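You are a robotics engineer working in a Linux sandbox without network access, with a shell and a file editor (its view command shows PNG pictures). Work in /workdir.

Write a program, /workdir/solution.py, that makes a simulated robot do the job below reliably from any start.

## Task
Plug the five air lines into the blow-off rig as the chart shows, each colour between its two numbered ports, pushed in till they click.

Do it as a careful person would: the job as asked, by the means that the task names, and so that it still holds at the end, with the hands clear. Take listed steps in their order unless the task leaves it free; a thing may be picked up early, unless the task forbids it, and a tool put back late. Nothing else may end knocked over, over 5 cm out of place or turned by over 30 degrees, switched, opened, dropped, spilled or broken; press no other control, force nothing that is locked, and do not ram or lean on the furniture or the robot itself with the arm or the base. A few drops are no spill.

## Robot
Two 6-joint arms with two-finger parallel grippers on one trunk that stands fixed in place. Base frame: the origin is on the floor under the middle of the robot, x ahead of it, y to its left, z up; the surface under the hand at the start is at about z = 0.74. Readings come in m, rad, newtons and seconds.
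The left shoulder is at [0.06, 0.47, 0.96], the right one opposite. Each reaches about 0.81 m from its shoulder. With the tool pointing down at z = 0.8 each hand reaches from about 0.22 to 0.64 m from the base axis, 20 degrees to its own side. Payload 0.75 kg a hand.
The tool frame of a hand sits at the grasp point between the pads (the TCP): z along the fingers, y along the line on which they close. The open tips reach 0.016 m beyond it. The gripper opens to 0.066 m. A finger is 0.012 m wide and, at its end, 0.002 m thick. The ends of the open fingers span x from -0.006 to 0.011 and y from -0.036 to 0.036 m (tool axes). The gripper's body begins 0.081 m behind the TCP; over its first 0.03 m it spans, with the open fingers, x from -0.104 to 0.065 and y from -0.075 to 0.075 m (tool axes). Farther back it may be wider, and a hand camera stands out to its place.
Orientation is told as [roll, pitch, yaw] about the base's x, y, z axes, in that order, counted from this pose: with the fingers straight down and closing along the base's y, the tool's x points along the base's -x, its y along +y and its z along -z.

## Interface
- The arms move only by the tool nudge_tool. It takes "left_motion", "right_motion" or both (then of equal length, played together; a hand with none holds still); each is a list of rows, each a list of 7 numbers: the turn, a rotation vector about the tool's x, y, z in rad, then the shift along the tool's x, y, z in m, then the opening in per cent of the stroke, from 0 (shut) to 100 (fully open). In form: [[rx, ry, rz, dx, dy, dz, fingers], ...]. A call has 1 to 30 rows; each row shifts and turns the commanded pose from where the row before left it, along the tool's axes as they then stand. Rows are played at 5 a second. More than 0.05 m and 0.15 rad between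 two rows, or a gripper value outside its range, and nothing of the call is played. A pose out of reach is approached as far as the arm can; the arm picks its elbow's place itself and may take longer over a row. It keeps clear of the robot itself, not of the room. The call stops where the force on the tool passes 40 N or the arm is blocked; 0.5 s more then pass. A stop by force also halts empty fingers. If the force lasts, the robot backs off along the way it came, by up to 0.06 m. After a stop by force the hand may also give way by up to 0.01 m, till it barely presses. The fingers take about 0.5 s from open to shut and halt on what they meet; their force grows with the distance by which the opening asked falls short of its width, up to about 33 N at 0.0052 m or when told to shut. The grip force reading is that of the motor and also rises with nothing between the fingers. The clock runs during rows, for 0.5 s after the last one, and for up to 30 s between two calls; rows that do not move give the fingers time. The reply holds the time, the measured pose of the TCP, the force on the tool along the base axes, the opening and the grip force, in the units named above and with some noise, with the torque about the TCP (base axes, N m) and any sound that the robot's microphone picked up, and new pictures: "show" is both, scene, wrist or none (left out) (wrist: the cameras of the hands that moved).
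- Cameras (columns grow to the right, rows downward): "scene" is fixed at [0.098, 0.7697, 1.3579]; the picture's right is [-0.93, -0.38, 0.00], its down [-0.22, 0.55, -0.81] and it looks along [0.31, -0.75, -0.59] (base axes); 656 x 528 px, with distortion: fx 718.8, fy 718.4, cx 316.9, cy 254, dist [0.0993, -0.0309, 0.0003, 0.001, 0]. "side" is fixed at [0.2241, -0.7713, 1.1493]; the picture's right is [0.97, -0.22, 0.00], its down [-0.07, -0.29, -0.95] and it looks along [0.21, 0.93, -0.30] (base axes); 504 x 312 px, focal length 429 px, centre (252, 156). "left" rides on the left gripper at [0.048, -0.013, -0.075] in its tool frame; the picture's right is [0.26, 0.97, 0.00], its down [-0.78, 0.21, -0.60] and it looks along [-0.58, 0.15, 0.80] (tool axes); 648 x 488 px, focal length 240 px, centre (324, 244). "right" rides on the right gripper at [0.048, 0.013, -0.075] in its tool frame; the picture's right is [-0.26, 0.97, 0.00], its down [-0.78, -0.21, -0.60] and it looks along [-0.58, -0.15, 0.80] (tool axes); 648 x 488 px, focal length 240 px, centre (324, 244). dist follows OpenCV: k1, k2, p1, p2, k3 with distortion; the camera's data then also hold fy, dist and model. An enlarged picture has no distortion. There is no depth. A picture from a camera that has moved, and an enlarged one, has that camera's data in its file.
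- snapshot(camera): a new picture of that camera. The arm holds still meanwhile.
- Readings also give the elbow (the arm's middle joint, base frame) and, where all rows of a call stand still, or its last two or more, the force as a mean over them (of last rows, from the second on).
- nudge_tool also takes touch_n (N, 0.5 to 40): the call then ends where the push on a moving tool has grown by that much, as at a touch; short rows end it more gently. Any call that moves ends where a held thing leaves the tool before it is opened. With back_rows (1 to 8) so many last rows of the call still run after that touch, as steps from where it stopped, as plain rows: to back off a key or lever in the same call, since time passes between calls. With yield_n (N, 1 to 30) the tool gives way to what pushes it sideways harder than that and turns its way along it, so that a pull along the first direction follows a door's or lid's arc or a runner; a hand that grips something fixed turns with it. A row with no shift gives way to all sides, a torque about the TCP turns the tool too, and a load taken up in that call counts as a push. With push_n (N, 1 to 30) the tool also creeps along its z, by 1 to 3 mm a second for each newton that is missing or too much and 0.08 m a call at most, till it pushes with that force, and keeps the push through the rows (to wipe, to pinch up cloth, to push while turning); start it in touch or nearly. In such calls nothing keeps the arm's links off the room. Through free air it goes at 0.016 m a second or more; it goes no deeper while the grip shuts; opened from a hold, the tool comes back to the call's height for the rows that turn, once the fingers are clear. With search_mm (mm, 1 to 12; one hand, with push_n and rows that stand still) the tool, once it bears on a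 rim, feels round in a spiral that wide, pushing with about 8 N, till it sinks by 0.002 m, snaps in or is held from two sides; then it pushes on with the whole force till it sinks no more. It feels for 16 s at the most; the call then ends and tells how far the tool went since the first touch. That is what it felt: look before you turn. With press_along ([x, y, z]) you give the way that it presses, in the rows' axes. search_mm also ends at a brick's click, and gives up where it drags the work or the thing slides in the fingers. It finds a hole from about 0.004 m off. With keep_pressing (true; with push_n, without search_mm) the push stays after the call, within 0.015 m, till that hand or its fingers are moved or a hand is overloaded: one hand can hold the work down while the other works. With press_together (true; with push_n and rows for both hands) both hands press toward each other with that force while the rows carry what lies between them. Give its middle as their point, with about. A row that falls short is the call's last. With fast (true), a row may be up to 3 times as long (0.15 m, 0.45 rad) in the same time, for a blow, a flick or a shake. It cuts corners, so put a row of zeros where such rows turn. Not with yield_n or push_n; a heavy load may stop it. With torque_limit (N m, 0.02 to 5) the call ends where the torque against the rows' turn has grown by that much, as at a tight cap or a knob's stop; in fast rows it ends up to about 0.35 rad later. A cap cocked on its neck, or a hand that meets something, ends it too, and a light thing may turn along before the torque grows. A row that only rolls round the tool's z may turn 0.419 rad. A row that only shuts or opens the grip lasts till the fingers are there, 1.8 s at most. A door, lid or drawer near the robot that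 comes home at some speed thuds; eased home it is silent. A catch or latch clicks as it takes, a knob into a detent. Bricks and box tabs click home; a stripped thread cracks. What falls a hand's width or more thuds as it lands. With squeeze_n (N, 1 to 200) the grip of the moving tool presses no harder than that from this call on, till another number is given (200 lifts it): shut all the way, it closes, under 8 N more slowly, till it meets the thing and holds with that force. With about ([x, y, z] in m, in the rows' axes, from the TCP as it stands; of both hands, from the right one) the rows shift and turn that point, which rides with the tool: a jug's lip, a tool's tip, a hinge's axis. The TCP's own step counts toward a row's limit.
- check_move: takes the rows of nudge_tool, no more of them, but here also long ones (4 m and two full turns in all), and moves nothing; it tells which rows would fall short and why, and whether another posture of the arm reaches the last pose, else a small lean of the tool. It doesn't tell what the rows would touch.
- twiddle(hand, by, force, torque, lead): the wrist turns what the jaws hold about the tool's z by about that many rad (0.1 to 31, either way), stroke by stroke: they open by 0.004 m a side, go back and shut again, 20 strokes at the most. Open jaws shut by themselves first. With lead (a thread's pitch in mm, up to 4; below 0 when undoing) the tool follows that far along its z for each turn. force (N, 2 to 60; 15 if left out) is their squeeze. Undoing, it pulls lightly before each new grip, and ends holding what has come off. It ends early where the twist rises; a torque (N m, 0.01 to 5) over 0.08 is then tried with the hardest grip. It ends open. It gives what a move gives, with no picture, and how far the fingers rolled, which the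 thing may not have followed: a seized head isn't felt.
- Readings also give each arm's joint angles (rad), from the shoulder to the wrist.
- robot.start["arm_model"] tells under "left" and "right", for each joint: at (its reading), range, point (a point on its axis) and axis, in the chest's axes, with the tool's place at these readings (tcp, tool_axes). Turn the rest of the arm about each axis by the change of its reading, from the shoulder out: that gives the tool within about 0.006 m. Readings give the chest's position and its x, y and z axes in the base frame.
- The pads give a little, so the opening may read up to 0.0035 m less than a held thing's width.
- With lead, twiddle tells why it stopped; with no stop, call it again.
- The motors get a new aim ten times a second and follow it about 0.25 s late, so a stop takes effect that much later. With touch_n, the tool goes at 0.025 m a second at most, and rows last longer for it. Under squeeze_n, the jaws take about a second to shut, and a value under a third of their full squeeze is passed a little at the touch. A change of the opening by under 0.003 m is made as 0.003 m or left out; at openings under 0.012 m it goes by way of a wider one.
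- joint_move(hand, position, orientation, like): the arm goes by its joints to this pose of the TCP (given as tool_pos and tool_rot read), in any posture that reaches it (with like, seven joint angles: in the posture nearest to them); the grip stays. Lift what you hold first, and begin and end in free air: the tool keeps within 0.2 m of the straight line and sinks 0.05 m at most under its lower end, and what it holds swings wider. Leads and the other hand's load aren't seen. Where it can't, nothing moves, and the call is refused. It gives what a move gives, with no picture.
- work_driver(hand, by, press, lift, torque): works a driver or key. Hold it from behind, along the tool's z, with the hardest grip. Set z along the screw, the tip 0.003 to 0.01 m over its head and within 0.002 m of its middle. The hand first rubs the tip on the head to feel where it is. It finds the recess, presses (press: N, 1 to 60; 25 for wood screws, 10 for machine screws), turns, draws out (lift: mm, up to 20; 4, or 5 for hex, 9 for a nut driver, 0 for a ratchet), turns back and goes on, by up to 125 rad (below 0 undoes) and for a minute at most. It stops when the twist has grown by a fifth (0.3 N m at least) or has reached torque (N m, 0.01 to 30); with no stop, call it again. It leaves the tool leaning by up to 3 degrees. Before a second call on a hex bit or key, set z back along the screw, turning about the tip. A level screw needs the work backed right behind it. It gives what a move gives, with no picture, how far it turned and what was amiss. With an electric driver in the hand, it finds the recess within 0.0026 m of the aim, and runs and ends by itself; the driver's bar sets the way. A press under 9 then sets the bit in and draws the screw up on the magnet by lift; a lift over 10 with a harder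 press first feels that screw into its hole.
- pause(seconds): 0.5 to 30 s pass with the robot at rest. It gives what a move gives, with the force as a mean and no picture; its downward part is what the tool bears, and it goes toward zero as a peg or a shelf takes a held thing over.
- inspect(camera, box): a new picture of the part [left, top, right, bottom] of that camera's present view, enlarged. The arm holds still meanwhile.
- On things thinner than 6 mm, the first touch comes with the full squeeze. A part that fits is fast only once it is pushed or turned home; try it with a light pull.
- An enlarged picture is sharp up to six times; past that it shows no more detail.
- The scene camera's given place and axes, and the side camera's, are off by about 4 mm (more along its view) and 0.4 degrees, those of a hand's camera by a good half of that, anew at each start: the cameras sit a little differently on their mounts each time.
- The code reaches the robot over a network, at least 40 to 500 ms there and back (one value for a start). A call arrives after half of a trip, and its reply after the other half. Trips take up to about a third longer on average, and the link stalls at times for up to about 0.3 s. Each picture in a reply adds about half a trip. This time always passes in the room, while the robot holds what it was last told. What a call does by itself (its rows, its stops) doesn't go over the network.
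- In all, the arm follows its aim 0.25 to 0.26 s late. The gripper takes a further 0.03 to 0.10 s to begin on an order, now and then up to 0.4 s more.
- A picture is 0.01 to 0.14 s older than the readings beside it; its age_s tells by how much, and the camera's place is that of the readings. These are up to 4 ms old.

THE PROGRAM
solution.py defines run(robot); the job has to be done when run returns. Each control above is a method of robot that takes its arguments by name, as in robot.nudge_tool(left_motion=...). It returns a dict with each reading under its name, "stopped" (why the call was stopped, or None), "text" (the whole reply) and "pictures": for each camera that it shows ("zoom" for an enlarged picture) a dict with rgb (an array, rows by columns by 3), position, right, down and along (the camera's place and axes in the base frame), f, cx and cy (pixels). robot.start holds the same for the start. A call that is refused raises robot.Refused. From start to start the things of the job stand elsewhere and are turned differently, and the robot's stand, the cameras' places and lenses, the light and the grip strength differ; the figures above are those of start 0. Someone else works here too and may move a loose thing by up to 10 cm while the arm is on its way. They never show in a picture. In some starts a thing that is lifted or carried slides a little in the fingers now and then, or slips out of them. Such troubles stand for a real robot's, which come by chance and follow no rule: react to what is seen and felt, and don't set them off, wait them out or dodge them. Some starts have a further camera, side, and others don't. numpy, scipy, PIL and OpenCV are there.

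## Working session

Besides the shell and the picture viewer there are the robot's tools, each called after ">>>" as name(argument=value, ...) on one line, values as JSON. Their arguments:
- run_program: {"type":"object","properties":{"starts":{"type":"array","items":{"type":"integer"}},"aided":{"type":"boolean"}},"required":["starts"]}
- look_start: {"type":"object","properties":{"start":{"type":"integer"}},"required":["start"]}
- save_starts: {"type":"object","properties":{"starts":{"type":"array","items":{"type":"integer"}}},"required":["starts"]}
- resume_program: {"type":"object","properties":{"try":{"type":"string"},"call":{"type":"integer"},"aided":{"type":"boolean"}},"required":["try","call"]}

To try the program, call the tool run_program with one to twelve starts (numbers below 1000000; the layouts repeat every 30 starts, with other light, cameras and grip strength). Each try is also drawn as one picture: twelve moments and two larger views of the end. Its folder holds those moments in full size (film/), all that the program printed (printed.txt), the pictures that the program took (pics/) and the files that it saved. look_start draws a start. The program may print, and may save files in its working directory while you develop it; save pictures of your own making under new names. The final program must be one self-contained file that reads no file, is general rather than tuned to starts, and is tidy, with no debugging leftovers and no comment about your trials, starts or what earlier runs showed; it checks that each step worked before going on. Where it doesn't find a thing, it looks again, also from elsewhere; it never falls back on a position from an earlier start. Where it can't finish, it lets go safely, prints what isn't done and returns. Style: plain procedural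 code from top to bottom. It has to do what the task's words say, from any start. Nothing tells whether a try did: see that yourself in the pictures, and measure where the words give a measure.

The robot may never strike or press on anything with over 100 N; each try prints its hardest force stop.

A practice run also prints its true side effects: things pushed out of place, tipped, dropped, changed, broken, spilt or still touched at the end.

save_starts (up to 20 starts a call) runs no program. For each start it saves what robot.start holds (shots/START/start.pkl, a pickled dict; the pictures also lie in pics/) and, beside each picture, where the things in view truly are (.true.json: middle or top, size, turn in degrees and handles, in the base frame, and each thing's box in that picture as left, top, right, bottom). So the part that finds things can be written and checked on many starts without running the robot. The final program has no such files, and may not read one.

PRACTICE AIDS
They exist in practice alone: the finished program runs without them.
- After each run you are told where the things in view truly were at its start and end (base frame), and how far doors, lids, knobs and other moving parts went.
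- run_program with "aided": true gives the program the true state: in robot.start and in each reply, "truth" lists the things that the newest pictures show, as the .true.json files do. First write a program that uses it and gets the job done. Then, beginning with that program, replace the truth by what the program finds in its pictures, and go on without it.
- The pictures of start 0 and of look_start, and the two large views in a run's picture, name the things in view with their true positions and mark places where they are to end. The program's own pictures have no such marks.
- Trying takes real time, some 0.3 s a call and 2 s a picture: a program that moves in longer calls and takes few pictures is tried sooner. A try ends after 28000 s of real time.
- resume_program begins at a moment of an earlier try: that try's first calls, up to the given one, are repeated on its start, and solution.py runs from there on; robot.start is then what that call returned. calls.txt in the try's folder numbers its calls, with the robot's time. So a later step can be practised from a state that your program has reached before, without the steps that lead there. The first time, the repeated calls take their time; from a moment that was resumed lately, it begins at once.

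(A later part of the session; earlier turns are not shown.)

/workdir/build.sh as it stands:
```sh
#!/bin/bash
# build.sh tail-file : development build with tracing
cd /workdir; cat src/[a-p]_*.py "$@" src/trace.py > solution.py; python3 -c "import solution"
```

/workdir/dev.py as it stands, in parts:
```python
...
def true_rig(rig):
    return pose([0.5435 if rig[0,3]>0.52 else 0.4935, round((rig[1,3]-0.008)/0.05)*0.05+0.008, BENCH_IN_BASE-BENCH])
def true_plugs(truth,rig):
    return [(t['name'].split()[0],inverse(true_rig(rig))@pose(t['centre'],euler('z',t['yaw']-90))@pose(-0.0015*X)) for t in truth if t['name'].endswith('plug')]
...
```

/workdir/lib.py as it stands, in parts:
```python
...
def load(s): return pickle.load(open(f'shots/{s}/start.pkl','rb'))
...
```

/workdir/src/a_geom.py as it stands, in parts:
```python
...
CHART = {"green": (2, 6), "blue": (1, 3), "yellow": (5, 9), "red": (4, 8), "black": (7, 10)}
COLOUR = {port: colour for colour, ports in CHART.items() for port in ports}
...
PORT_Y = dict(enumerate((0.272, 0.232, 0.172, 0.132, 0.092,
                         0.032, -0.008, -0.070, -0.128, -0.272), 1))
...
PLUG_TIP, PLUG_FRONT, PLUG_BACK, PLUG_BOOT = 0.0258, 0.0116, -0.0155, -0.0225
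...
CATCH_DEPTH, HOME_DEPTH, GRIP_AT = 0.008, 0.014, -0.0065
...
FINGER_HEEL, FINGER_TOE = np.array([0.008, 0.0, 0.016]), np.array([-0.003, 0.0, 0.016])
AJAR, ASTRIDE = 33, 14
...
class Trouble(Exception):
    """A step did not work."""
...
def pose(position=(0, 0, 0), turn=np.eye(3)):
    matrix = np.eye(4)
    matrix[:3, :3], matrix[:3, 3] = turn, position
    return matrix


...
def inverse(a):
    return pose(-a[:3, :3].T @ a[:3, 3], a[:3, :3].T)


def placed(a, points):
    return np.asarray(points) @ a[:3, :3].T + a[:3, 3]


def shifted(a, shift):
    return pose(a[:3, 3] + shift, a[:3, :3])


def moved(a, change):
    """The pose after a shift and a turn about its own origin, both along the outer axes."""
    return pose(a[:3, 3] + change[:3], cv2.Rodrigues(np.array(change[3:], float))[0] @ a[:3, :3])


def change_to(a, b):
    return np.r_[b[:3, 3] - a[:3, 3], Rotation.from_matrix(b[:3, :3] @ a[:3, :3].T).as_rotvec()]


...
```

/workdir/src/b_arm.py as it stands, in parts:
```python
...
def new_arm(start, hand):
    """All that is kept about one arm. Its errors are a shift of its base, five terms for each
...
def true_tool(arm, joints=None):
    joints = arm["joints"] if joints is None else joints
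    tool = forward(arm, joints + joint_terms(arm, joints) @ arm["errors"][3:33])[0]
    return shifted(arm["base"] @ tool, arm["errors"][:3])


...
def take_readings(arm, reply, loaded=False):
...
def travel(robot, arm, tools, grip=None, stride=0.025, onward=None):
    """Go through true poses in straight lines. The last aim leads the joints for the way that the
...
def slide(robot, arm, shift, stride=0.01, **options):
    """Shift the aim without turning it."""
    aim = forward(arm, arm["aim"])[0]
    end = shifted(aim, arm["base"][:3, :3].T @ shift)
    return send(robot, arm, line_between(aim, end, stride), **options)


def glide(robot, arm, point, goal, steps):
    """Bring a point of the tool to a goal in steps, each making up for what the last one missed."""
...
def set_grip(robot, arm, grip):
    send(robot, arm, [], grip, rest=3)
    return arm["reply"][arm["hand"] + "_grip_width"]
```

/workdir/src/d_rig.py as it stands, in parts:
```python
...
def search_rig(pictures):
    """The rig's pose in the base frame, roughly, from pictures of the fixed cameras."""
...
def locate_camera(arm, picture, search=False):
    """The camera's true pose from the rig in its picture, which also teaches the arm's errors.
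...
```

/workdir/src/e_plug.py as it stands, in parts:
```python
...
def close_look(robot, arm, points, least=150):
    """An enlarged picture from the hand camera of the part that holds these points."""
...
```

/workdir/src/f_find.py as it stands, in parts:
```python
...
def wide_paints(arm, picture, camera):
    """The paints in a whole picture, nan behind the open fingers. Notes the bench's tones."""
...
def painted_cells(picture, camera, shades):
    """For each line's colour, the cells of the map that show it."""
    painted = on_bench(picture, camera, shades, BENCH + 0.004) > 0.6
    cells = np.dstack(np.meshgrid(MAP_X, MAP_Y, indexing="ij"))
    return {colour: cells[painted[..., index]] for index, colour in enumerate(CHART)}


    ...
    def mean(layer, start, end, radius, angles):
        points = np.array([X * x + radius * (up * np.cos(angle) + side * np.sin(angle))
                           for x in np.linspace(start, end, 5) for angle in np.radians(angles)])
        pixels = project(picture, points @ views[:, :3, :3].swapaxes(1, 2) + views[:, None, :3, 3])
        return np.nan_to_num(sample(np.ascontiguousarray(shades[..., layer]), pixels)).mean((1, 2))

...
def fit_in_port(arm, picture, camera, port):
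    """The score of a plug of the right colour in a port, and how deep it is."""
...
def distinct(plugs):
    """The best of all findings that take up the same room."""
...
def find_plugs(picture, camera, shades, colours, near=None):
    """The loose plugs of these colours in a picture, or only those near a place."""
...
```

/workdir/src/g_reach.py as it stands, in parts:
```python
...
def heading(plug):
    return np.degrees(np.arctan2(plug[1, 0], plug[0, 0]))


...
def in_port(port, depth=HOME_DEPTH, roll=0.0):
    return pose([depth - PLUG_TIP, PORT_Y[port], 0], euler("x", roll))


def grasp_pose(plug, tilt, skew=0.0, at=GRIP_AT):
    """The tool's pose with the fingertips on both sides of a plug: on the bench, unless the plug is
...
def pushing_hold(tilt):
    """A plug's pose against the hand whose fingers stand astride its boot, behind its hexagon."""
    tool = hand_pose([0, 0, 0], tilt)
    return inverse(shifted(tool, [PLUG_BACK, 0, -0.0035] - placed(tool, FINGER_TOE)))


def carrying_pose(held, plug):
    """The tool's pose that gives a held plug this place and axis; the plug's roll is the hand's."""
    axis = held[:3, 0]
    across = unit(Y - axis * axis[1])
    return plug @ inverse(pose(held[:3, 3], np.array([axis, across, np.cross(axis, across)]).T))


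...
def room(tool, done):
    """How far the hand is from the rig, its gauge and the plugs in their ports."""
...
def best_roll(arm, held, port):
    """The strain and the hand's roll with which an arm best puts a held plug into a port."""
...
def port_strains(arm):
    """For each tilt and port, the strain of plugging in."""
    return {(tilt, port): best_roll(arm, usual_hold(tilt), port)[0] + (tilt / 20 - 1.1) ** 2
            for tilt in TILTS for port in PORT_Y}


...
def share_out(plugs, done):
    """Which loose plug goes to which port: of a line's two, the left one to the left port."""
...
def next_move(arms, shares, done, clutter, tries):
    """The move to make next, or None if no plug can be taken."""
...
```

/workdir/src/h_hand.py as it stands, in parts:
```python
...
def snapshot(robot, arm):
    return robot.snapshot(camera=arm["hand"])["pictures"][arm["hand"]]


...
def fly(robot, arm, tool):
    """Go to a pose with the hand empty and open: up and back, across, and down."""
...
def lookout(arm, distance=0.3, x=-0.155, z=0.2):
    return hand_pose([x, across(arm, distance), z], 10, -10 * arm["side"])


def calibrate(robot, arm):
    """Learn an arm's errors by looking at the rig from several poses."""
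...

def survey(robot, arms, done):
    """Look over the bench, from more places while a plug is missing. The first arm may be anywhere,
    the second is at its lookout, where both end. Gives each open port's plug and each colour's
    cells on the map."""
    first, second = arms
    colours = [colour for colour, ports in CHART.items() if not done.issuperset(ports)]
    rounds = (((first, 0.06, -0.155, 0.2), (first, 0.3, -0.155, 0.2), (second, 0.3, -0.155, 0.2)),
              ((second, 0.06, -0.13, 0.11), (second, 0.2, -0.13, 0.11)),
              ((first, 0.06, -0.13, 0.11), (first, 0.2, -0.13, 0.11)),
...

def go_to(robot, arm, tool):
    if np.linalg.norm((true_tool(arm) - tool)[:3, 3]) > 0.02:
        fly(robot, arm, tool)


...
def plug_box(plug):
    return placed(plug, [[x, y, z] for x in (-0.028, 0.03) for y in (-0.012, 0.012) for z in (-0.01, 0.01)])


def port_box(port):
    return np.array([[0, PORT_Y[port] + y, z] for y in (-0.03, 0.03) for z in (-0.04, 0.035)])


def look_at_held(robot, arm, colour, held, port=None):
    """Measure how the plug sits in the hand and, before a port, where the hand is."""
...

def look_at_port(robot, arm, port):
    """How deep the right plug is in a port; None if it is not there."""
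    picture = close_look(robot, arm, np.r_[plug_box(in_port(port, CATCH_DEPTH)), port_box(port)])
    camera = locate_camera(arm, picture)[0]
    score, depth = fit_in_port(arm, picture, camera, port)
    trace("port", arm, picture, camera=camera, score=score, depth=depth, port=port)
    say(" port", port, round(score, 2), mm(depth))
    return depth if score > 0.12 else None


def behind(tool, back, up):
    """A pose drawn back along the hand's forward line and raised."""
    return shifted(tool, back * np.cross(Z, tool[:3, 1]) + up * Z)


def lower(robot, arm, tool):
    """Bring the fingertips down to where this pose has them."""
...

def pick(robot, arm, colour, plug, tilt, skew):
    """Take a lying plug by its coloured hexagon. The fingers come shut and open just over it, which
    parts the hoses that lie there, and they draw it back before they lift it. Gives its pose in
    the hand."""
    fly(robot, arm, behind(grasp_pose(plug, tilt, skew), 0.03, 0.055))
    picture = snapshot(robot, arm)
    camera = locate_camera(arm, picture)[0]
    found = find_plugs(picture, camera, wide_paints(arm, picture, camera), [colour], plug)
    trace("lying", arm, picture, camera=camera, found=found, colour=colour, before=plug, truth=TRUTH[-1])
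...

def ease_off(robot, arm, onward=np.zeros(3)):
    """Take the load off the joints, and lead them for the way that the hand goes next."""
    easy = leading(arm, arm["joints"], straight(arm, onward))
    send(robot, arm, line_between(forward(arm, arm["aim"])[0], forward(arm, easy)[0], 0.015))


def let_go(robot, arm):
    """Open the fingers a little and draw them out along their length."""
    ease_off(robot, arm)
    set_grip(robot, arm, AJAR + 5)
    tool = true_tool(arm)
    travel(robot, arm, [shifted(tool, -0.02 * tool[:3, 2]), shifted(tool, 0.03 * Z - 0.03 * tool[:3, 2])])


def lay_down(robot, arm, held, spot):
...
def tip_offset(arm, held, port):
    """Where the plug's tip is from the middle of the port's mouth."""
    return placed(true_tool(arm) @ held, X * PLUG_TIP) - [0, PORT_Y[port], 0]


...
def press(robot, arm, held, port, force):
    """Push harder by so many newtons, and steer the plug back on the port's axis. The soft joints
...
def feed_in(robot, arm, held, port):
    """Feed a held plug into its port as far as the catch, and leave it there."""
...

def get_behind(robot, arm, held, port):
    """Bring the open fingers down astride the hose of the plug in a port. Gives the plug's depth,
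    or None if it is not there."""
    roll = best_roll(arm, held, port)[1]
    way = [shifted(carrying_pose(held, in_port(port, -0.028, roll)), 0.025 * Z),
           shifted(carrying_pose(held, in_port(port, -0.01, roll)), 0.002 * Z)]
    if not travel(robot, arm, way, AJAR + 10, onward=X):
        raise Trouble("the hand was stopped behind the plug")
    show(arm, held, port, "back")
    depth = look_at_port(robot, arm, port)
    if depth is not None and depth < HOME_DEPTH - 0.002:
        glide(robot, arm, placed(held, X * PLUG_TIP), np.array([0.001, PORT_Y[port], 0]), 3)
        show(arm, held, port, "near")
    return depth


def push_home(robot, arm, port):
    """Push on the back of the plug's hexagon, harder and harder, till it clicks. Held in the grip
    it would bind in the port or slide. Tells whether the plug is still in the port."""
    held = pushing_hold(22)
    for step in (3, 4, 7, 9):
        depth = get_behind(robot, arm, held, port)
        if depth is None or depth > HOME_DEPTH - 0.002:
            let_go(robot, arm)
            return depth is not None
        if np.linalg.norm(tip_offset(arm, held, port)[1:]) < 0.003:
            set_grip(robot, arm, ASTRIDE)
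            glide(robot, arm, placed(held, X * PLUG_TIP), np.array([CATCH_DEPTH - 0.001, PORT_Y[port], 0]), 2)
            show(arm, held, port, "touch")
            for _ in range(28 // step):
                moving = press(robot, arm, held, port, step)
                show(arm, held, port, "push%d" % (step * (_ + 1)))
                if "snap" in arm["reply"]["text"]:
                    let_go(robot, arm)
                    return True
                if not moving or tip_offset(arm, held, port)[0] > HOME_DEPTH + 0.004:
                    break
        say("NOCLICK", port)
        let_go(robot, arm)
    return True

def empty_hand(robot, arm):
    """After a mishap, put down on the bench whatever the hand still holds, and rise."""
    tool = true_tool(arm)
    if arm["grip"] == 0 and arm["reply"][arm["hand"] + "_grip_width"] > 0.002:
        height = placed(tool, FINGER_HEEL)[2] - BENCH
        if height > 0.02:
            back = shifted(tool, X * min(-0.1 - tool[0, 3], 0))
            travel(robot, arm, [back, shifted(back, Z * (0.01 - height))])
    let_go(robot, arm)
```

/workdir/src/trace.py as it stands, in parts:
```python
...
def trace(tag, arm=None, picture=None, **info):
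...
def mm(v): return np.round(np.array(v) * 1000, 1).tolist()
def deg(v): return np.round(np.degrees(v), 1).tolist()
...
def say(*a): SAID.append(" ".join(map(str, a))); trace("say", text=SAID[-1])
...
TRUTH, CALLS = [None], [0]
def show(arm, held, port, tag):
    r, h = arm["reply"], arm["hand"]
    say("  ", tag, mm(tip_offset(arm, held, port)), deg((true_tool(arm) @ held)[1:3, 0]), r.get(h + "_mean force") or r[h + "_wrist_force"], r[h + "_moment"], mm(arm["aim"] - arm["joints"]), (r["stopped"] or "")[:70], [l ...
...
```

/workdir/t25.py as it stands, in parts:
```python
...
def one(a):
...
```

View /workdir/start0/pics/000_scene.png

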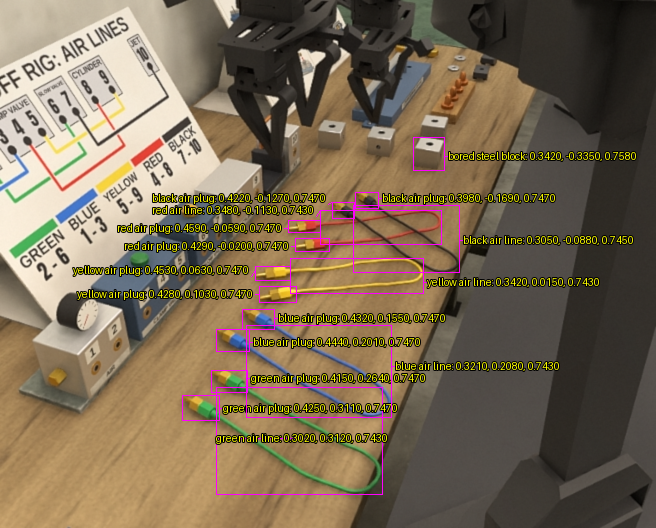

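```bash
cd /workdir && python3 - <<'EOF'
import re
s=open('src/h_hand.py').read()
def cut(s,a,b): 
    i=s.index(a); j=s.index(b) if b else len(s); return i,j

i,j=cut(s,'def survey(','def go_to(')
s=s[:i]+'''def look_around(robot, arm):
    """A picture from the hand, the true place of its camera, and the paints in it."""
    picture = snapshot(robot, arm)
    camera = locate_camera(arm, picture)[0]
    return picture, camera, wide_paints(arm, picture, camera)


def survey(robot, arms, done):
    """Look over the bench, from more places while a plug is missing. The first arm may be anywhere,
    the second is at its lookout, where both end. Gives each open port's plug and each colour's
    cells on the map."""
    first, second = arms
    colours = [colour for colour, ports in CHART.items() if not done.issuperset(ports)]
    rounds = (((first, 0.06, -0.155, 0.2), (first, 0.3, -0.155, 0.2), (second, 0.3, -0.155, 0.2)),
              ((second, 0.06, -0.13, 0.11), (second, 0.2, -0.13, 0.11)),
              ((first, 0.06, -0.13, 0.11), (first, 0.2, -0.13, 0.11)),
              ((second, 0.06, -0.25, 0.2), (second, 0.36, -0.2, 0.2)),
              ((first, 0.06, -0.25, 0.2), (first, 0.36, -0.2, 0.2)))
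    plugs, painted = [], []
    for views in rounds:
        for arm, *place in views:
            go_to(robot, arm, lookout(arm, *place))
            picture, camera, shades = look_around(robot, arm)
            found = find_plugs(picture, camera, shades, colours)
            trace("survey", arm, picture, camera=camera, found=found, truth=TRUTH[-1])
            plugs = distinct(plugs + found)
            painted.append(painted_cells(picture, camera, shades))
        go_to(robot, arm, lookout(arm))
        if all(sum(plug["colour"] == colour and plug["score"] > 0.36 for plug in plugs)
               >= len(set(CHART[colour]) - done) for colour in colours):
            break
        say("look again", [(p["colour"], round(p["score"], 2)) for p in plugs])
    clutter = {colour: np.concatenate([cells[colour] for cells in painted]) for colour in CHART}
    return share_out(plugs, done), clutter


'''+s[j:]

i,j=cut(s,'def look_at_port(','def behind(')
s=s[:i]+'''def looks_home(robot, arm, port):
    """Whether a close look from above shows the right plug all the way in a port."""
    picture = close_look(robot, arm, np.r_[plug_box(in_port(port, CATCH_DEPTH)), port_box(port)])
    camera = locate_camera(arm, picture)[0]
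    score, depth = fit_in_port(arm, picture, camera, port)
    trace("port", arm, picture, camera=camera, score=score, depth=depth, port=port)
    say(" port", port, round(score, 2), mm(depth))
    return score > 0.2 and depth > HOME_DEPTH - 0.0015


'''+s[j:]

i,j=cut(s,'def pick(','def ease_off(')
s=s[:i]+'''def pinch(robot, arm, grasp, opening):
    """Take what lies at a grasp. The fingers come shut and open just over it, which parts the hoses
    that lie there. Gives the width of what they hold."""
    set_grip(robot, arm, 8)
    travel(robot, arm, [behind(grasp, 0.012, 0.028), behind(grasp, 0, 0.02)], stride=0.015, onward=-Z)
    glide(robot, arm, FINGER_HEEL, placed(grasp, FINGER_HEEL) + 0.0175 * Z, 1)
    say(" over", mm(change_to(grasp, true_tool(arm))[:3]))
    set_grip(robot, arm, opening)
    lower(robot, arm, grasp)
    say(" at grasp", mm(change_to(grasp, true_tool(arm))[:3]), deg(change_to(grasp, true_tool(arm))[3:]), arm["reply"][arm["hand"] + "_wrist_force"])
    return set_grip(robot, arm, 0)


def sight_plug(robot, arm, colour, plug, tilt, skew):
    """Go over a lying plug and find it afresh from close by."""
    for _ in range(2):
        fly(robot, arm, behind(grasp_pose(plug, tilt, skew), 0.03, 0.055))
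        picture, camera, shades = look_around(robot, arm)
        found = find_plugs(picture, camera, shades, [colour], plug)
        trace("lying", arm, picture, camera=camera, found=found, colour=colour, before=plug, truth=TRUTH[-1])
        found = [(np.linalg.norm((one["pose"] - plug)[:2, 3]), one["pose"]) for one in found
                 if one["pose"][:3, 0] @ plug[:3, 0] > 0.7]
        say(" lying", [(mm(change_to(plug, p)[:3]), deg(change_to(plug, p)[3:])) for _, p in found])
        miss, plug = min(found, key=lambda one: one[0], default=(np.inf, plug))
        if miss < 0.015:
            return plug
        if miss > 0.04:
            break
    raise Trouble("the plug is not where it was seen")


def pick(robot, arm, colour, plug, tilt, skew, done):
    """Take a lying plug by its coloured hexagon. It is drawn back from under any hose that lies
    across it before it is lifted. Gives its pose in the hand."""
    plug = sight_plug(robot, arm, colour, plug, tilt, skew)
    grasp = grasp_pose(plug, tilt, skew)
    if room(grasp, done) < 0:
        raise Trouble("the fingers have no room at the plug")
    width = pinch(robot, arm, grasp, AJAR + abs(skew) / 4)
    say(" width", width, arm["reply"][arm["hand"] + "_grip_force"])
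    if not 0.0105 < width < 0.0175:
        trace("missed", arm, snapshot(robot, arm))
        raise Trouble("the fingers missed the plug")
    tool = true_tool(arm)
    held = inverse(tool) @ moved(plug, np.r_[0, 0, 0, np.radians(skew) * Z])
    held[1, 3] = 0
    back = shifted(behind(tool, 0.04, 0.006), X * min(-0.05 - plug[0, 3], 0))
    clear = behind(back, -0.02, 0.006)
    if not travel(robot, arm, [back, clear, shifted(clear, 0.045 * Z)]):
        raise Trouble("the plug slipped while it was lifted")
    return look_at_held(robot, arm, colour, held)


def tug(robot, arm, colour, hose, spot, tilt, skew):
    """Pull a plug into the open: take its hose at one place and drag that to a spot."""
    fly(robot, arm, behind(grasp_pose(hose, tilt, skew, 0), 0.03, 0.055))
    picture, camera, shades = look_around(robot, arm)
    trace("hose", arm, picture, camera=camera, hose=hose)
    offsets = (painted_cells(picture, camera, shades)[colour] - hose[:2, 3]) @ hose[:2, :2]
    aside = offsets[(np.abs(offsets) < [0.006, 0.015]).all(1), 1]
    if len(aside) < 3:
        raise Trouble("the hose is not where it was seen")
    width = pinch(robot, arm, grasp_pose(hose @ pose(np.median(aside) * Y), tilt, skew, 0.005), AJAR - 5)
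    say(" hose", mm(np.median(aside)), width)
    if not 0.0015 < width < 0.009:
        raise Trouble("the fingers missed the hose")
    travel(robot, arm, [shifted(grasp_pose(spot, tilt), 0.008 * Z)], stride=0.015)
    let_go(robot, arm)


'''+s[j:]

i,j=cut(s,'def get_behind(','def empty_hand(')
s=s[:i]+'''def get_behind(robot, arm, held, port):
    """Bring the fingers down astride the hose of the plug in a port, and up to its hexagon. Tells
    whether they got there."""
    roll, tip = best_roll(arm, held, port)[1], placed(held, X * PLUG_TIP)
    way = [shifted(carrying_pose(held, in_port(port, -0.028, roll)), 0.025 * Z),
           shifted(carrying_pose(held, in_port(port, -0.01, roll)), 0.002 * Z)]
    if not travel(robot, arm, way, AJAR + 10, onward=X):
        raise Trouble("the hand was stopped behind the plug")
    show(arm, held, port, "back")
    locate_camera(arm, close_look(robot, arm, np.r_[plug_box(in_port(port, CATCH_DEPTH)), port_box(port)]))
    glide(robot, arm, tip, np.array([0.001, PORT_Y[port], 0]), 3)
    show(arm, held, port, "near")
    if np.linalg.norm(tip_offset(arm, held, port)[1:]) > 0.003:
        return False
    set_grip(robot, arm, ASTRIDE)
    return glide(robot, arm, tip, np.array([CATCH_DEPTH - 0.001, PORT_Y[port], 0]), 2)


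def push_home(robot, arm, port):
    """Push on the back of the plug's hexagon, harder and harder, till it clicks or stands firm at
    its full depth. Held in the grip it would bind in the port or slide. Tells whether there is a
    plug in the port."""
    held = pushing_hold(22)
    for step in (3, 4, 7, 9):
        clicked, depth = False, 0
        for _ in range(28 // step * get_behind(robot, arm, held, port)):
            moving = press(robot, arm, held, port, step)
            show(arm, held, port, "push%d" % (step * (_ + 1)))
            clicked, depth = "snap" in arm["reply"]["text"], tip_offset(arm, held, port)[0]
            if clicked or not moving or depth > HOME_DEPTH + 0.005:
                break
        let_go(robot, arm)
        if clicked or depth > HOME_DEPTH:
            return clicked or depth < HOME_DEPTH + 0.005
        say("NOCLICK", port)
    return True


'''+s[j:]
open('src/h_hand.py','w').write(s)
EOF
cat > src/m_main.py <<'EOF'


# ---------------------------------------------------------------- the job

def find_rig(robot):
    """The rig's pose in the base frame, from the fixed cameras."""
    pictures = [robot.start["pictures"][name] for name in ("scene", "side") if name in robot.start["pictures"]]
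    rig, score = search_rig(pictures)
    say(rig[:3, 3], score)
    trace("base", rig=rig)
    return rig


def get_ready(robot, arms):
    """Find the rig, learn both arms' errors and leave them at their lookouts."""
    rig = find_rig(robot)
    for arm in arms:
        arm["base"] = inverse(rig)
        take_readings(arm, robot.start)
        arm["aim"] = arm["joints"]
    for arm in arms:
        fly(robot, arm, lookout(arm))
    for arm in arms:
        calibrate(robot, arm)
        fly(robot, arm, lookout(arm))
        arm["strains"] = port_strains(arm)


def make_move(robot, move, plug, done):
    arm, port, tilt, skew = (move[key] for key in ("arm", "port", "tilt", "skew"))
    if move["kind"] == "tug":
        tug(robot, arm, COLOUR[port], move["hose"], move["spot"], tilt, skew)
        return
    held = pick(robot, arm, COLOUR[port], plug, tilt, skew, done)
    if move["kind"] == "lay":
        lay_down(robot, arm, held, move["spot"])
        return
    feed_in(robot, arm, held, port)
    done.add(port)
    if not push_home(robot, arm, port):
        done.remove(port)
        raise Trouble("the plug did not stay in its port")


def plug_all(robot, arms, done, tries):
    """Look, plan and move till all ports are filled or no plug can be taken."""
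    while len(done) < len(PORT_Y) and sum(tries.values()) < 40:
        shares, clutter = survey(robot, arms, done)
        move = next_move(arms, shares, done, clutter, tries)
        say("" if move else "TROUBLE no move", {k: mm(p[:2, 3]) + [int(heading(p))] for k, p in shares.items()})
        if move is None:
            break
        arms.sort(key=lambda arm: arm is not move["arm"])
        trace_turn(arms, shares, done, clutter, tries, move)
        try:
            make_move(robot, move, shares[move["port"]], done)
        except Trouble as trouble:
            say("TROUBLE", TURN[0], move["port"], trouble)
            empty_hand(robot, move["arm"])
        tries[move["port"]] += move["port"] not in done
    go_to(robot, arms[0], lookout(arms[0]))


def check_ports(robot, arms, done):
    """Look at each filled port from above, and push again on any plug that is not plainly home.
    Tells whether none had to be pushed."""
    untouched = True
    for group in ((1, 2), (3, 4, 5), (6, 7), (8, 9), (10,)):
        y = np.mean([PORT_Y[port] for port in group])
        arm = min(arms, key=lambda arm: sum(arm["strains"][20, port] for port in group))
        for other in arms:
            go_to(robot, other, lookout(arm, arm["side"] * (y - arm["base"][1, 3]), -0.1, 0.11) if other is arm else lookout(other))
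        for port in [port for port in group if port in done and not looks_home(robot, arm, port)]:
            untouched = False
            fly(robot, arm, shifted(carrying_pose(pushing_hold(22), in_port(port, -0.028)), 0.04 * Z))
            if not push_home(robot, arm, port):
                done.remove(port)
    for arm in arms:
        go_to(robot, arm, lookout(arm))
    return untouched


def job(robot):
    arms = [new_arm(robot.start, hand) for hand in ("left", "right")]
    done, tries = set(), dict.fromkeys(PORT_Y, 0)
    get_ready(robot, arms)
    finish(robot, arms, done, tries)


def finish(robot, arms, done, tries):
    for _ in range(3):
        plug_all(robot, arms, done, tries)
        say("== check")
        check_ports(robot, arms, done)
        if len(done) == len(PORT_Y):
            break
    say("END", sorted(set(PORT_Y) - done), "t", arms[0]["reply"]["time"])
EOF
cat >> src/trace.py <<'EOF'
TURN = [-1]
def trace_turn(arms, shares, done, clutter, tries, move):
    TURN[0] += 1; port = move["port"]; spot = move.get("spot")
    say("==", TURN[0], COLOUR[port], port, move["arm"]["hand"], move["kind"], move["tilt"], move["skew"], mm(shares[port][:3, 3]), int(heading(shares[port])), "to %s" % (mm(spot[:2, 3]) + [int(heading(spot))]) if spot is not None else "", "cost %.1f" % move["cost"], "t", move["arm"]["reply"]["time"], "call", CALLS[0])
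    trace("turn", arms=copy.deepcopy([{k: v for k, v in a.items() if k not in ("lens", "reply")} for a in arms]), shares=shares, done=set(done), clutter=clutter, tries=dict(tries), call=CALLS[0], move=dict(move, arm=move["arm"]["hand"]))
EOF
./build.sh && cat t29.py t30.py t25.py
```

```text
from dev import *
lay=pickle.load(open('layouts.pkl','rb'))
st=pickle.load(open('shots/0/start.pkl','rb'))
print(behind(hand_pose([0,0,0],20),0.03,0)[:3,3])
for s in range(0,30,3):
    rig=true_rig(lay[s][0]); arms=[new_arm(st,h) for h in ('left','right')]
    t0=time.time()
    for a in arms: a['base']=inverse(rig); a['strains']=port_strains(a)
    plugs=[dict(colour=c,pose=p,score=1) for c,p in true_plugs([t for t in lay[s][1] if 'air plug' in t['name']],rig)]
    done=set(); shares=share_out(plugs,done); out=[]
    for k in range(20):
        if not shares: break
        m=next_move(arms,shares,done,{},dict.fromkeys(PORT_Y,0))
        if m is None: out.append('NONE'); break
        port,arm,tilt,skew,spot=m
        if spot is None: done.add(port); del shares[port]; out.append(f'{port}{arm["hand"][0]}{tilt}')
        else: out.append(f'[{port}{arm["hand"][0]}{tilt}/{skew} {np.round(shares[port][:2,3]*100).astype(int).tolist()}>{np.round(spot[:2,3]*100).astype(int).tolist()}]'); shares[port]=spot
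    print(s,round(time.time()-t0),' '.join(out))
from dev import *
import sys
L=load_log(sys.argv[1]); calls=open(f'runs/{sys.argv[1]}/calls.txt').read().split('\n')
print(calls[:2])
head=''
for i,e in enumerate(L):
    if e['tag']=='say' and e['text'].startswith('== '): head=e['text']
    if e['tag']=='say' and e['text'].startswith('   start') and int(head.split()[1])<int(sys.argv[2]):
        h=[k for k in range(i) if L[k]['tag']=='held'][-1]
        t=L[h]['arm']['time']; print(head[:40],'entry',h,'time',t,[c[:40] for c in calls if f'{t:.1f}' in c[:30]][:2])
from dev import *
import sys
from multiprocessing import Pool
def one(a):
    e=a; p=pic(e); t0=time.time()
    F=find_plugs(p,e['camera'],paints(p,e['camera'],true_seat(e['arm'])),CHART); dt=time.time()-t0
    T=true_plugs(e['truth'],e['rig']); mask=finger_mask(p,true_seat(e['arm']))
    vis=[]
    for c,t in T:
        px=project(p,from_camera(e['camera'],placed(t,np.outer([-0.018,0,0.02],X)))).round().astype(int)
        vis.append(t[2,3]<-0.02 and (px>=0).all() and (px<[648,488]).all() and not mask[px[:,1],px[:,0]].any())
    return F,T,vis,dt
if __name__=='__main__':
    E=[]
    for run in sys.argv[2:]:
        for i,e in enumerate([e for e in load_log(run) if e['tag']=='survey']):
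            if i%int(sys.argv[1])==0: e['id']=(run,i); E.append(e)
    cv2.setNumThreads(1)
    R=Pool(2).map(one,E); pickle.dump([(e['id'],r) for e,r in zip(E,R)],open('det.pkl','wb'))
    good=[];bad=[];miss=[]
    for e,(F,T,vis,dt) in zip(E,R):
        hit=set()
        for f in F:
            m=[(np.linalg.norm((f['pose']-t)[:2,3]),abs((heading(f['pose'])-heading(t)+180)%360-180),k) for k,(c,t) in enumerate(T) if c==f['colour']]
            m=min(m) if m else (1,0,0)
            row=(f['colour'],round(f['score'],2),round(np.degrees(np.arccos(unit(e['camera'][:3,3]-f['pose'][:3,3])[2]))),0,round(m[0]*1000,1),round(m[1]),e['id'],mm(f['pose'][:2,3]))
            if m[0]<0.012 and m[1]<25: good.append(row); hit.add(m[2])
            else: bad.append(row)
        miss+=[(c,e['id'],mm(t[:3,3]),round(heading(t))) for k,(c,t) in enumerate(T) if vis[k] and k not in hit]
    print('time',np.mean([r[3] for r in R]),len(good),len(bad),len(miss))
    for c in CHART:
        g=np.array([r[1:6] for r in good if r[0]==c]); print(c,len(g),np.percentile(g,[5,50,95],axis=0).T.round(2).tolist())
    print('BAD',*sorted(bad,key=lambda r:-r[1])[:14],sep='\n'); print('MISS',*miss[:14],sep='\n')
```

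```bash
cd /workdir && cat > t29.py <<'EOF'
from dev import *
import sys
lay=pickle.load(open('layouts.pkl','rb'))
st=pickle.load(open('shots/0/start.pkl','rb'))
for s in map(int,sys.argv[1:]):
    rig=true_rig(lay[s][0]); arms=[new_arm(st,h) for h in ('left','right')]
    t0=time.time()
    for a in arms: a['base']=inverse(rig); a['strains']=port_strains(a)
    plugs=[dict(colour=c,pose=p,score=1) for c,p in true_plugs([t for t in lay[s][1] if 'air plug' in t['name']],rig)]
    done=set(); shares=share_out(plugs,done); out=[]; tries=dict.fromkeys(PORT_Y,0)
    for k in range(20):
        if not shares: break
        m=next_move(arms,shares,done,{c:np.zeros((0,2)) for c in CHART},tries)
        if m is None: out.append('NONE'); break
        port,arm,tilt,skew,spot=(m.get(k) for k in ('port','arm','tilt','skew','spot'))
        if spot is None: done.add(port); del shares[port]; out.append(f'{port}{arm["hand"][0]}{tilt}/{skew}')
        else: out.append(f'[{port}{arm["hand"][0]}{tilt}/{skew} {np.round(shares[port][:2,3]*100).astype(int).tolist()}>{np.round(spot[:2,3]*100).astype(int).tolist()}]'); shares[port]=spot; tries[port]+=1
    print(s,round(time.time()-t0),' '.join(out))
EOF
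(OMP_NUM_THREADS=1 python3 t29.py 0 5 6 9 12 > /tmp/a.txt & OMP_NUM_THREADS=1 python3 t29.py 15 18 21 24 27; wait; cat /tmp/a.txt)
sed -i "s/paints(p,e\['camera'\],true_seat(e\['arm'\]))/wide_paints(e['arm'],p,e['camera'])/; s/e\['id'\]=(run,i); E.append(e)/e['id']=(run,i); e['rig']=inverse(e['arm']['base']); E.append(e)/" t25.py; ls runs | tail -30 | tr '\n' ' '
```

```text
15 12 1l15/0 3l15/0 4l25/0 8l30/0 5l25/0 6l15/0 2l15/0 9l20/0 [7r20/0 [-3, -26]>[-15, -8]] 7l25/0 10r20/0
18 2 3l25/0 5r20/0 6l20/0 2l15/0 1l20/0 4r30/0 9r20/0 8r20/0 7r20/0 10r15/0
21 5 6l20/0 2l20/0 1l20/0 3l20/0 5l25/0 [4r20/0 [-12, -9]>[-15, 2]] 9r25/0 4l20/0 8r20/0 7r25/0 10r20/0
24 5 6l30/0 2l20/0 1l20/0 3l25/0 5l25/0 [4r20/0 [-12, -9]>[-15, 6]] 9r20/0 4l20/0 8r15/0 7r25/0 10r20/0
27 2 6l20/0 2l20/0 1l20/0 3l20/0 4l25/-11 5l25/0 9r25/0 8r25/0 7r15/0 10r20/0
0 7 6l20/0 2l15/0 1l15/0 3l20/0 [4r20/0 [-12, -8]>[-15, -5]] 4l20/0 8r25/0 5l20/0 9r25/0 [7r20/0 [-12, -18]>[-15, -5]] 7l25/0 10r20/0
5 5 1l25/22 3l15/0 4l20/0 8l25/0 5l20/0 9l25/0 6l15/0 2l15/0 [7r20/0 [-6, -23]>[-15, -16]] 7l25/0 10r20/0
6 8 1l20/0 [5r30/0 [-5, 2]>[-15, 10]] 6l30/0 2l20/0 3l25/0 [4r20/0 [-8, -8]>[-15, 5]] 4l20/0 8r20/0 9r25/0 5l25/0 7r25/0 10r20/0
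9 7 6l20/0 2l20/0 1l20/0 3l20/0 [5r20/0 [-9, 1]>[-15, 6]] 5l25/0 [4r20/0 [-12, -10]>[-15, 6]] 9r20/0 4l20/0 8r20/0 7r25/0 10r20/0
12 2 5l25/0 6l20/0 2l20/0 1l15/0 3l20/0 4l30/-11 8r25/0 9r25/0 7r20/0 10r15/0
004_start1 004_start2 004_start3 005_start0 006_start1 007_start1 008_start0 009_start0 010_start0 011_start0 012_start0 012_start10 012_start14 012_start15 013_start0 014_start0 014_start15 014_start18 014_start6 015_start0 016_start0 017_start0 018_start0 019_start0 020_start0 021_start0 022_start0 023_start0 023_start18 023_start6 
```

```bash
cd /workdir && cp -r src src_bak3
```

```text
(no output)
```

>>> run_program(starts=[6,18,5,15,21,24], aided=true)

```text
start 6: the program ran to its end; ended at 1231 s after 781 calls; force stops 5, the hardest at 40 N; side effects: none; picture: runs/024_start6/film.png
truly, at the start (base frame, m): green air line middle [0.393, 0.127, 0.743]; green air plug middle [0.504, 0.181, 0.747], turned 105.0 degrees; green air plug middle [0.516, 0.135, 0.747], turned 105.0 degrees; blue air line middle [0.379, 0.067, 0.743]; blue air plug middle [0.501, 0.083, 0.747], turned 87.0 degrees; blue air plug middle [0.498, 0.035, 0.747], turned 86.0 degrees; yellow air line middle [0.394, -0.083, 0.743]; yellow air plug middle [0.499, -0.019, 0.747], turned 110.0 degrees; yellow air plug middle [0.516, -0.064, 0.747], turned 110.0 degrees; red air line middle [0.351, -0.179, 0.743]; red air plug middle [0.461, -0.123, 0.747], turned 107.0 degrees; red air plug middle [0.474, -0.169, 0.747], turned 103.0 degrees; black air line middle [0.329, -0.242, 0.744]; black air plug middle [0.448, -0.272, 0.747], turned 65.0 degrees; black air plug middle [0.428, -0.316, 0.747], turned 64.0 degrees; bored steel block middle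 [0.342, -0.435, 0.758], turned -87.0 degrees
truly, at the end (base frame, m): green air line middle [0.446, 0.1, 0.756]; green air plug middle [0.531, 0.19, 0.78], turned 90.0 degrees; green air plug middle [0.531, -0.01, 0.78], turned 89.0 degrees; blue air line middle [0.468, 0.131, 0.77]; blue air plug middle [0.531, 0.23, 0.78], turned 90.0 degrees; blue air plug middle [0.531, 0.13, 0.78], turned 90.0 degrees; yellow air line middle [0.427, -0.052, 0.761]; yellow air plug middle [0.531, 0.05, 0.78], turned 90.0 degrees; yellow air plug middle [0.531, -0.17, 0.78], turned 90.0 degrees; red air line middle [0.424, -0.024, 0.759]; red air plug middle [0.531, 0.09, 0.78], turned 90.0 degrees; red air plug middle [0.531, -0.112, 0.78], turned 90.0 degrees; black air line middle [0.434, -0.18, 0.762]; black air plug middle [0.531, -0.05, 0.78], turned 90.0 degrees; black air plug middle [0.532, -0.314, 0.78], turned 90.0 degrees; bored steel block middle [0.342, -0.435, 0.758], turned -87.0 degrees
TROUBLE 3 2 the plug sits badly in the hand; NOCLICK 7; NOCLICK 7; NOCLICK 7; NOCLICK 7; END [] t 1230.6

start 18: the program ran to its end; ended at 966 s after 666 calls; force stops 5, the hardest at 40 N; side effects: none; picture: runs/024_start18/film.png
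truly, at the start (base frame, m): green air line middle [0.275, 0.185, 0.743]; green air plug middle [0.396, 0.158, 0.747], turned 66.0 degrees; green air plug middle [0.376, 0.114, 0.747], turned 66.0 degrees; blue air line middle [0.283, 0.034, 0.743]; blue air plug middle [0.413, 0.035, 0.747], turned 85.0 degrees; blue air plug middle [0.392, -0.003, 0.747], turned 85.0 degrees; yellow air line middle [0.321, -0.052, 0.743]; yellow air plug middle [0.442, -0.077, 0.747], turned 66.0 degrees; yellow air plug middle [0.422, -0.12, 0.747], turned 65.0 degrees; red air line middle [0.273, -0.15, 0.743]; red air plug middle [0.388, -0.195, 0.747], turned 58.0 degrees; red air plug middle [0.363, -0.236, 0.747], turned 58.0 degrees; black air line middle [0.3, -0.287, 0.743]; black air plug middle [0.423, -0.292, 0.747], turned 77.0 degrees; black air plug middle [0.412, -0.338, 0.747], turned 77.0 degrees; bored steel block middle [0.382, -0.495, 0.758], turned -174.0 degrees
truly, at the end (base frame, m): green air line middle [0.373, 0.052, 0.766]; green air plug middle [0.481, 0.14, 0.78], turned 90.0 degrees; green air plug middle [0.481, -0.06, 0.78], turned 89.0 degrees; blue air line middle [0.373, 0.108, 0.765]; blue air plug middle [0.481, 0.18, 0.78], turned -89.0 degrees; blue air plug middle [0.481, 0.08, 0.78], turned 90.0 degrees; yellow air line middle [0.379, -0.099, 0.762]; yellow air plug middle [0.481, 0.0, 0.78], turned 91.0 degrees; yellow air plug middle [0.481, -0.22, 0.78], turned 90.0 degrees; red air line middle [0.372, -0.067, 0.76]; red air plug middle [0.481, 0.04, 0.78], turned 91.0 degrees; red air plug middle [0.482, -0.162, 0.78], turned 90.0 degrees; black air line middle [0.384, -0.231, 0.762]; black air plug middle [0.481, -0.1,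 0.78], turned 91.0 degrees; black air plug middle [0.481, -0.364, 0.78], turned 90.0 degrees; bored steel block middle [0.292, -0.485, 0.758], turned -87.0 degrees
NOCLICK 6; NOCLICK 6; NOCLICK 6; NOCLICK 6; END [] t 965.9

start 5: the program crashed; ended at 828 s after 475 calls; force stops 0; side effects: none; picture: runs/024_start5/film.png
truly, at the start (base frame, m): green air line middle [0.296, 0.379, 0.744]; green air plug middle [0.411, 0.331, 0.747], turned 56.0 degrees; green air plug middle [0.382, 0.291, 0.747], turned 58.0 degrees; blue air line middle [0.348, 0.309, 0.743]; blue air plug middle [0.466, 0.275, 0.747], turned 62.0 degrees; blue air plug middle [0.444, 0.232, 0.747], turned 62.0 degrees; yellow air line middle [0.329, 0.068, 0.743]; yellow air plug middle [0.416, 0.155, 0.747], turned 123.0 degrees; yellow air plug middle [0.443, 0.115, 0.747], turned 123.0 degrees; red air line middle [0.315, -0.015, 0.744]; red air plug middle [0.425, 0.036, 0.747], turned 104.0 degrees; red air plug middle [0.441, -0.009, 0.747], turned 97.0 degrees; black air line middle [0.316, -0.075, 0.744]; black air plug middle [0.432, -0.12, 0.747], turned 57.0 degrees; black air plug middle [0.404, -0.161, 0.747], turned 59.0 degrees; bored steel block middle [0.292, -0.285, 0.758], turned -87.0 degrees
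truly, at the end (base frame, m): green air line middle [0.374, 0.249, 0.761]; green air plug middle [0.481, 0.34, 0.78], turned 90.0 degrees; green air plug middle [0.481, 0.14, 0.78], turned 90.0 degrees; blue air line middle [0.379, 0.286, 0.764]; blue air plug middle [0.481, 0.38, 0.78], turned 90.0 degrees; blue air plug middle [0.481, 0.28, 0.78], turned 90.0 degrees; yellow air line middle [0.375, 0.09, 0.761]; yellow air plug middle [0.481, 0.2, 0.78], turned 90.0 degrees; yellow air plug middle [0.481, -0.02, 0.78], turned 90.0 degrees; red air line middle [0.373, 0.134, 0.758]; red air plug middle [0.481, 0.24, 0.78], turned 90.0 degrees; red air plug middle [0.481, 0.038, 0.78], turned 90.0 degrees; black air line middle [0.368, -0.003, 0.745]; black air plug middle [0.421, -0.109, 0.747], turned 14.0 degrees; black air plug middle [0.381, -0.129, 0.747], turned 15.0 degrees; bored steel block middle [0.292, -0.285, 0.758], turned -87.0 degrees
NOENTRY 6; NOCLICK 6
Traceback (most recent call last):
  File "solution.py", line 1526, in run
    try: job(Watch(robot))
         ~~~^^^^^^^^^^^^^^
  File "solution.py", line 1479, in job
    finish(robot, arms, done, tries)
    ~~~~~~^^^^^^^^^^^^^^^^^^^^^^^^^^
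  File "solution.py", line 1484, in finish
    plug_all(robot, arms, done, tries)
    ~~~~~~~~^^^^^^^^^^^^^^^^^^^^^^^^^^
  File "solution.py", line 1440, in plug_all
    shares, clutter = survey(robot, arms, done)
                      ~~~~~~^^^^^^^^^^^^^^^^^^^
  File "solution.py", line 1128, in survey
    go_to(robot, arm, lookout(arm, *place))
    ~~~~~^^^^^^^^^^^^^^^^^^^^^^^^^^^^^^^^^^
  File "solution.py", line 1145, in go_to
    fly(robot, arm, tool)
    ~~~^^^^^^^^^^^^^^^^^^
  File "solution.py", line 1083, in fly
    if not travel(robot, arm, way, 100, 0.04):
           ~~~~~~^^^^^^^^^^^^^^^^^^^^^^^^^^^^
  File "solution.py", line 267, in travel
    raise Trouble("out of reach")
<run_path>.Trouble: out of reach

start 15: the program ran to its end; ended at 1164 s after 736 calls; force stops 1, the hardest at 40 N; side effects: none; picture: runs/024_start15/film.png
truly, at the start (base frame, m): green air line middle [0.364, 0.32, 0.743]; green air plug middle [0.487, 0.338, 0.747], turned 88.0 degrees; green air plug middle [0.482, 0.29, 0.747], turned 85.0 degrees; blue air line middle [0.309, 0.234, 0.743]; blue air plug middle [0.436, 0.236, 0.747], turned 81.0 degrees; blue air plug middle [0.419, 0.189, 0.747], turned 78.0 degrees; yellow air line middle [0.395, 0.191, 0.745]; yellow air plug middle [0.507, 0.142, 0.747], turned 55.0 degrees; yellow air plug middle [0.481, 0.101, 0.747], turned 55.0 degrees; red air line middle [0.387, 0.021, 0.743]; red air plug middle [0.508, 0.046, 0.747], turned 90.0 degrees; red air plug middle [0.508, -0.002, 0.747], turned 90.0 degrees; black air line middle [0.397, -0.173, 0.743]; black air plug middle [0.517, -0.147, 0.747], turned 91.0 degrees; black air plug middle [0.519, -0.195, 0.747], turned 91.0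 degrees; bored steel block middle [0.342, -0.285, 0.758], turned -87.0 degrees
truly, at the end (base frame, m): green air line middle [0.426, 0.252, 0.76]; green air plug middle [0.531, 0.34, 0.78], turned 90.0 degrees; green air plug middle [0.531, 0.14, 0.78], turned 89.0 degrees; blue air line middle [0.431, 0.283, 0.764]; blue air plug middle [0.531, 0.38, 0.78], turned 90.0 degrees; blue air plug middle [0.531, 0.28, 0.78], turned 90.0 degrees; yellow air line middle [0.438, 0.121, 0.764]; yellow air plug middle [0.531, 0.2, 0.78], turned 90.0 degrees; yellow air plug middle [0.531, -0.02, 0.78], turned 89.0 degrees; red air line middle [0.422, 0.137, 0.762]; red air plug middle [0.531, 0.24, 0.78], turned 90.0 degrees; red air plug middle [0.531, 0.038, 0.78], turned 90.0 degrees; black air line middle [0.434, -0.031, 0.762]; black air plug middle [0.531, 0.1, 0.78], turned 89.0 degrees; black air plug middle [0.531, -0.164, 0.78], turned 91.0 degrees; bored steel block middle [0.432, -0.295, 0.758], turned -174.0 degrees
TROUBLE 9 7 out of reach; TROUBLE 10 7 out of reach; TROUBLE 11 7 out of reach; TROUBLE 12 7 out of reach; TROUBLE 15 7 out of reach; END [] t 1159.1

start 21: the program ran to its end; ended at 1282 s after 825 calls; force stops 4, the hardest at 40 N; side effects: none; picture: runs/024_start21/film.png
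truly, at the start (base frame, m): green air line middle [0.285, 0.236, 0.743]; green air plug middle [0.405, 0.262, 0.747], turned 91.0 degrees; green air plug middle [0.406, 0.214, 0.747], turned 91.0 degrees; blue air line middle [0.368, 0.167, 0.743]; blue air plug middle [0.492, 0.146, 0.747], turned 59.0 degrees; blue air plug middle [0.467, 0.104, 0.747], turned 59.0 degrees; yellow air line middle [0.323, 0.028, 0.743]; yellow air plug middle [0.446, 0.029, 0.747], turned 79.0 degrees; yellow air plug middle [0.437, -0.018, 0.747], turned 79.0 degrees; red air line middle [0.324, -0.144, 0.743]; red air plug middle [0.429, -0.079, 0.747], turned 111.0 degrees; red air plug middle [0.446, -0.124, 0.747], turned 111.0 degrees; black air line middle [0.354, -0.222, 0.743]; black air plug middle [0.476, -0.203, 0.747], turned 88.0 degrees; black air plug middle [0.474, -0.251, 0.747], turned 88.0 degrees; bored steel block middle [0.342, -0.385, 0.758], turned -87.0 degrees
truly, at the end (base frame, m): green air line middle [0.424, 0.155, 0.76]; green air plug middle [0.531, 0.24, 0.78], turned 90.0 degrees; green air plug middle [0.531, 0.04, 0.78], turned 89.0 degrees; blue air line middle [0.419, 0.204, 0.761]; blue air plug middle [0.531, 0.28, 0.78], turned 90.0 degrees; blue air plug middle [0.531, 0.18, 0.78], turned 90.0 degrees; yellow air line middle [0.482, 0.042, 0.767]; yellow air plug middle [0.531, 0.1, 0.78], turned 91.0 degrees; yellow air plug middle [0.531, -0.12, 0.779], turned 90.0 degrees; red air line middle [0.422, 0.038, 0.76]; red air plug middle [0.531, 0.14, 0.78], turned 90.0 degrees; red air plug middle [0.531, -0.062, 0.78], turned 91.0 degrees; black air line middle [0.434, -0.132, 0.761]; black air plug middle [0.531, 0.0, 0.78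], turned 90.0 degrees; black air plug middle [0.531, -0.264, 0.78], turned 90.0 degrees; bored steel block middle [0.342, -0.385, 0.758], turned -87.0 degrees
TROUBLE 9 4 the fingers missed the plug; NOENTRY 4; NOENTRY 7; NOENTRY 7; TROUBLE 12 7 the plug did not go into its port; TROUBLE 13 7 the plug sits badly in the hand; NOCLICK 9; NOCLICK 9; NOCLICK 9; NOCLICK 9; END [] t 1281.6

start 24: the program ran to its end; ended at 978 s after 666 calls; force stops 4, the hardest at 40 N; side effects: none; picture: runs/024_start24/film.png
truly, at the start (base frame, m): green air line middle [0.281, 0.19, 0.743]; green air plug middle [0.403, 0.207, 0.747], turned 86.0 degrees; green air plug middle [0.4, 0.159, 0.747], turned 86.0 degrees; blue air line middle [0.367, 0.069, 0.743]; blue air plug middle [0.486, 0.098, 0.747], turned 93.0 degrees; blue air plug middle [0.489, 0.05, 0.747], turned 93.0 degrees; yellow air line middle [0.309, -0.056, 0.743]; yellow air plug middle [0.426, -0.018, 0.747], turned 97.0 degrees; yellow air plug middle [0.432, -0.066, 0.747], turned 97.0 degrees; red air line middle [0.323, -0.204, 0.744]; red air plug middle [0.425, -0.132, 0.747], turned 114.0 degrees; red air plug middle [0.443, -0.178, 0.747], turned 115.0 degrees; black air line middle [0.396, -0.239, 0.743]; black air plug middle [0.508, -0.291, 0.747], turned 54.0 degrees; black air plug middle [0.479, -0.33, 0.747], turned 54.0 degrees; bored steel block middle [0.342, -0.435, 0.758], turned -87.0 degrees
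truly, at the end (base frame, m): green air line middle [0.423, 0.102, 0.762]; green air plug middle [0.531, 0.19, 0.78], turned 90.0 degrees; green air plug middle [0.531, -0.01, 0.78], turned 89.0 degrees; blue air line middle [0.419, 0.156, 0.761]; blue air plug middle [0.531, 0.23, 0.78], turned 91.0 degrees; blue air plug middle [0.531, 0.13, 0.78], turned 89.0 degrees; yellow air line middle [0.453, -0.02, 0.765]; yellow air plug middle [0.531, 0.05, 0.78], turned 90.0 degrees; yellow air plug middle [0.531, -0.17, 0.78], turned 89.0 degrees; red air line middle [0.422, -0.007, 0.761]; red air plug middle [0.531, 0.09, 0.78], turned 90.0 degrees; red air plug middle [0.532, -0.112, 0.78], turned 90.0 degrees; black air line middle [0.434, -0.18, 0.762]; black air plug middle [0.531, -0.05, 0.78], turned 90.0 degrees; black air plug middle [0.531, -0.314, 0.78], turned 89.0 degrees; bored steel block middle [0.342, -0.435, 0.758], turned -87.0 degrees
NOCLICK 3; TROUBLE 7 4 the plug sits badly in the hand; END [] t 977.8
```

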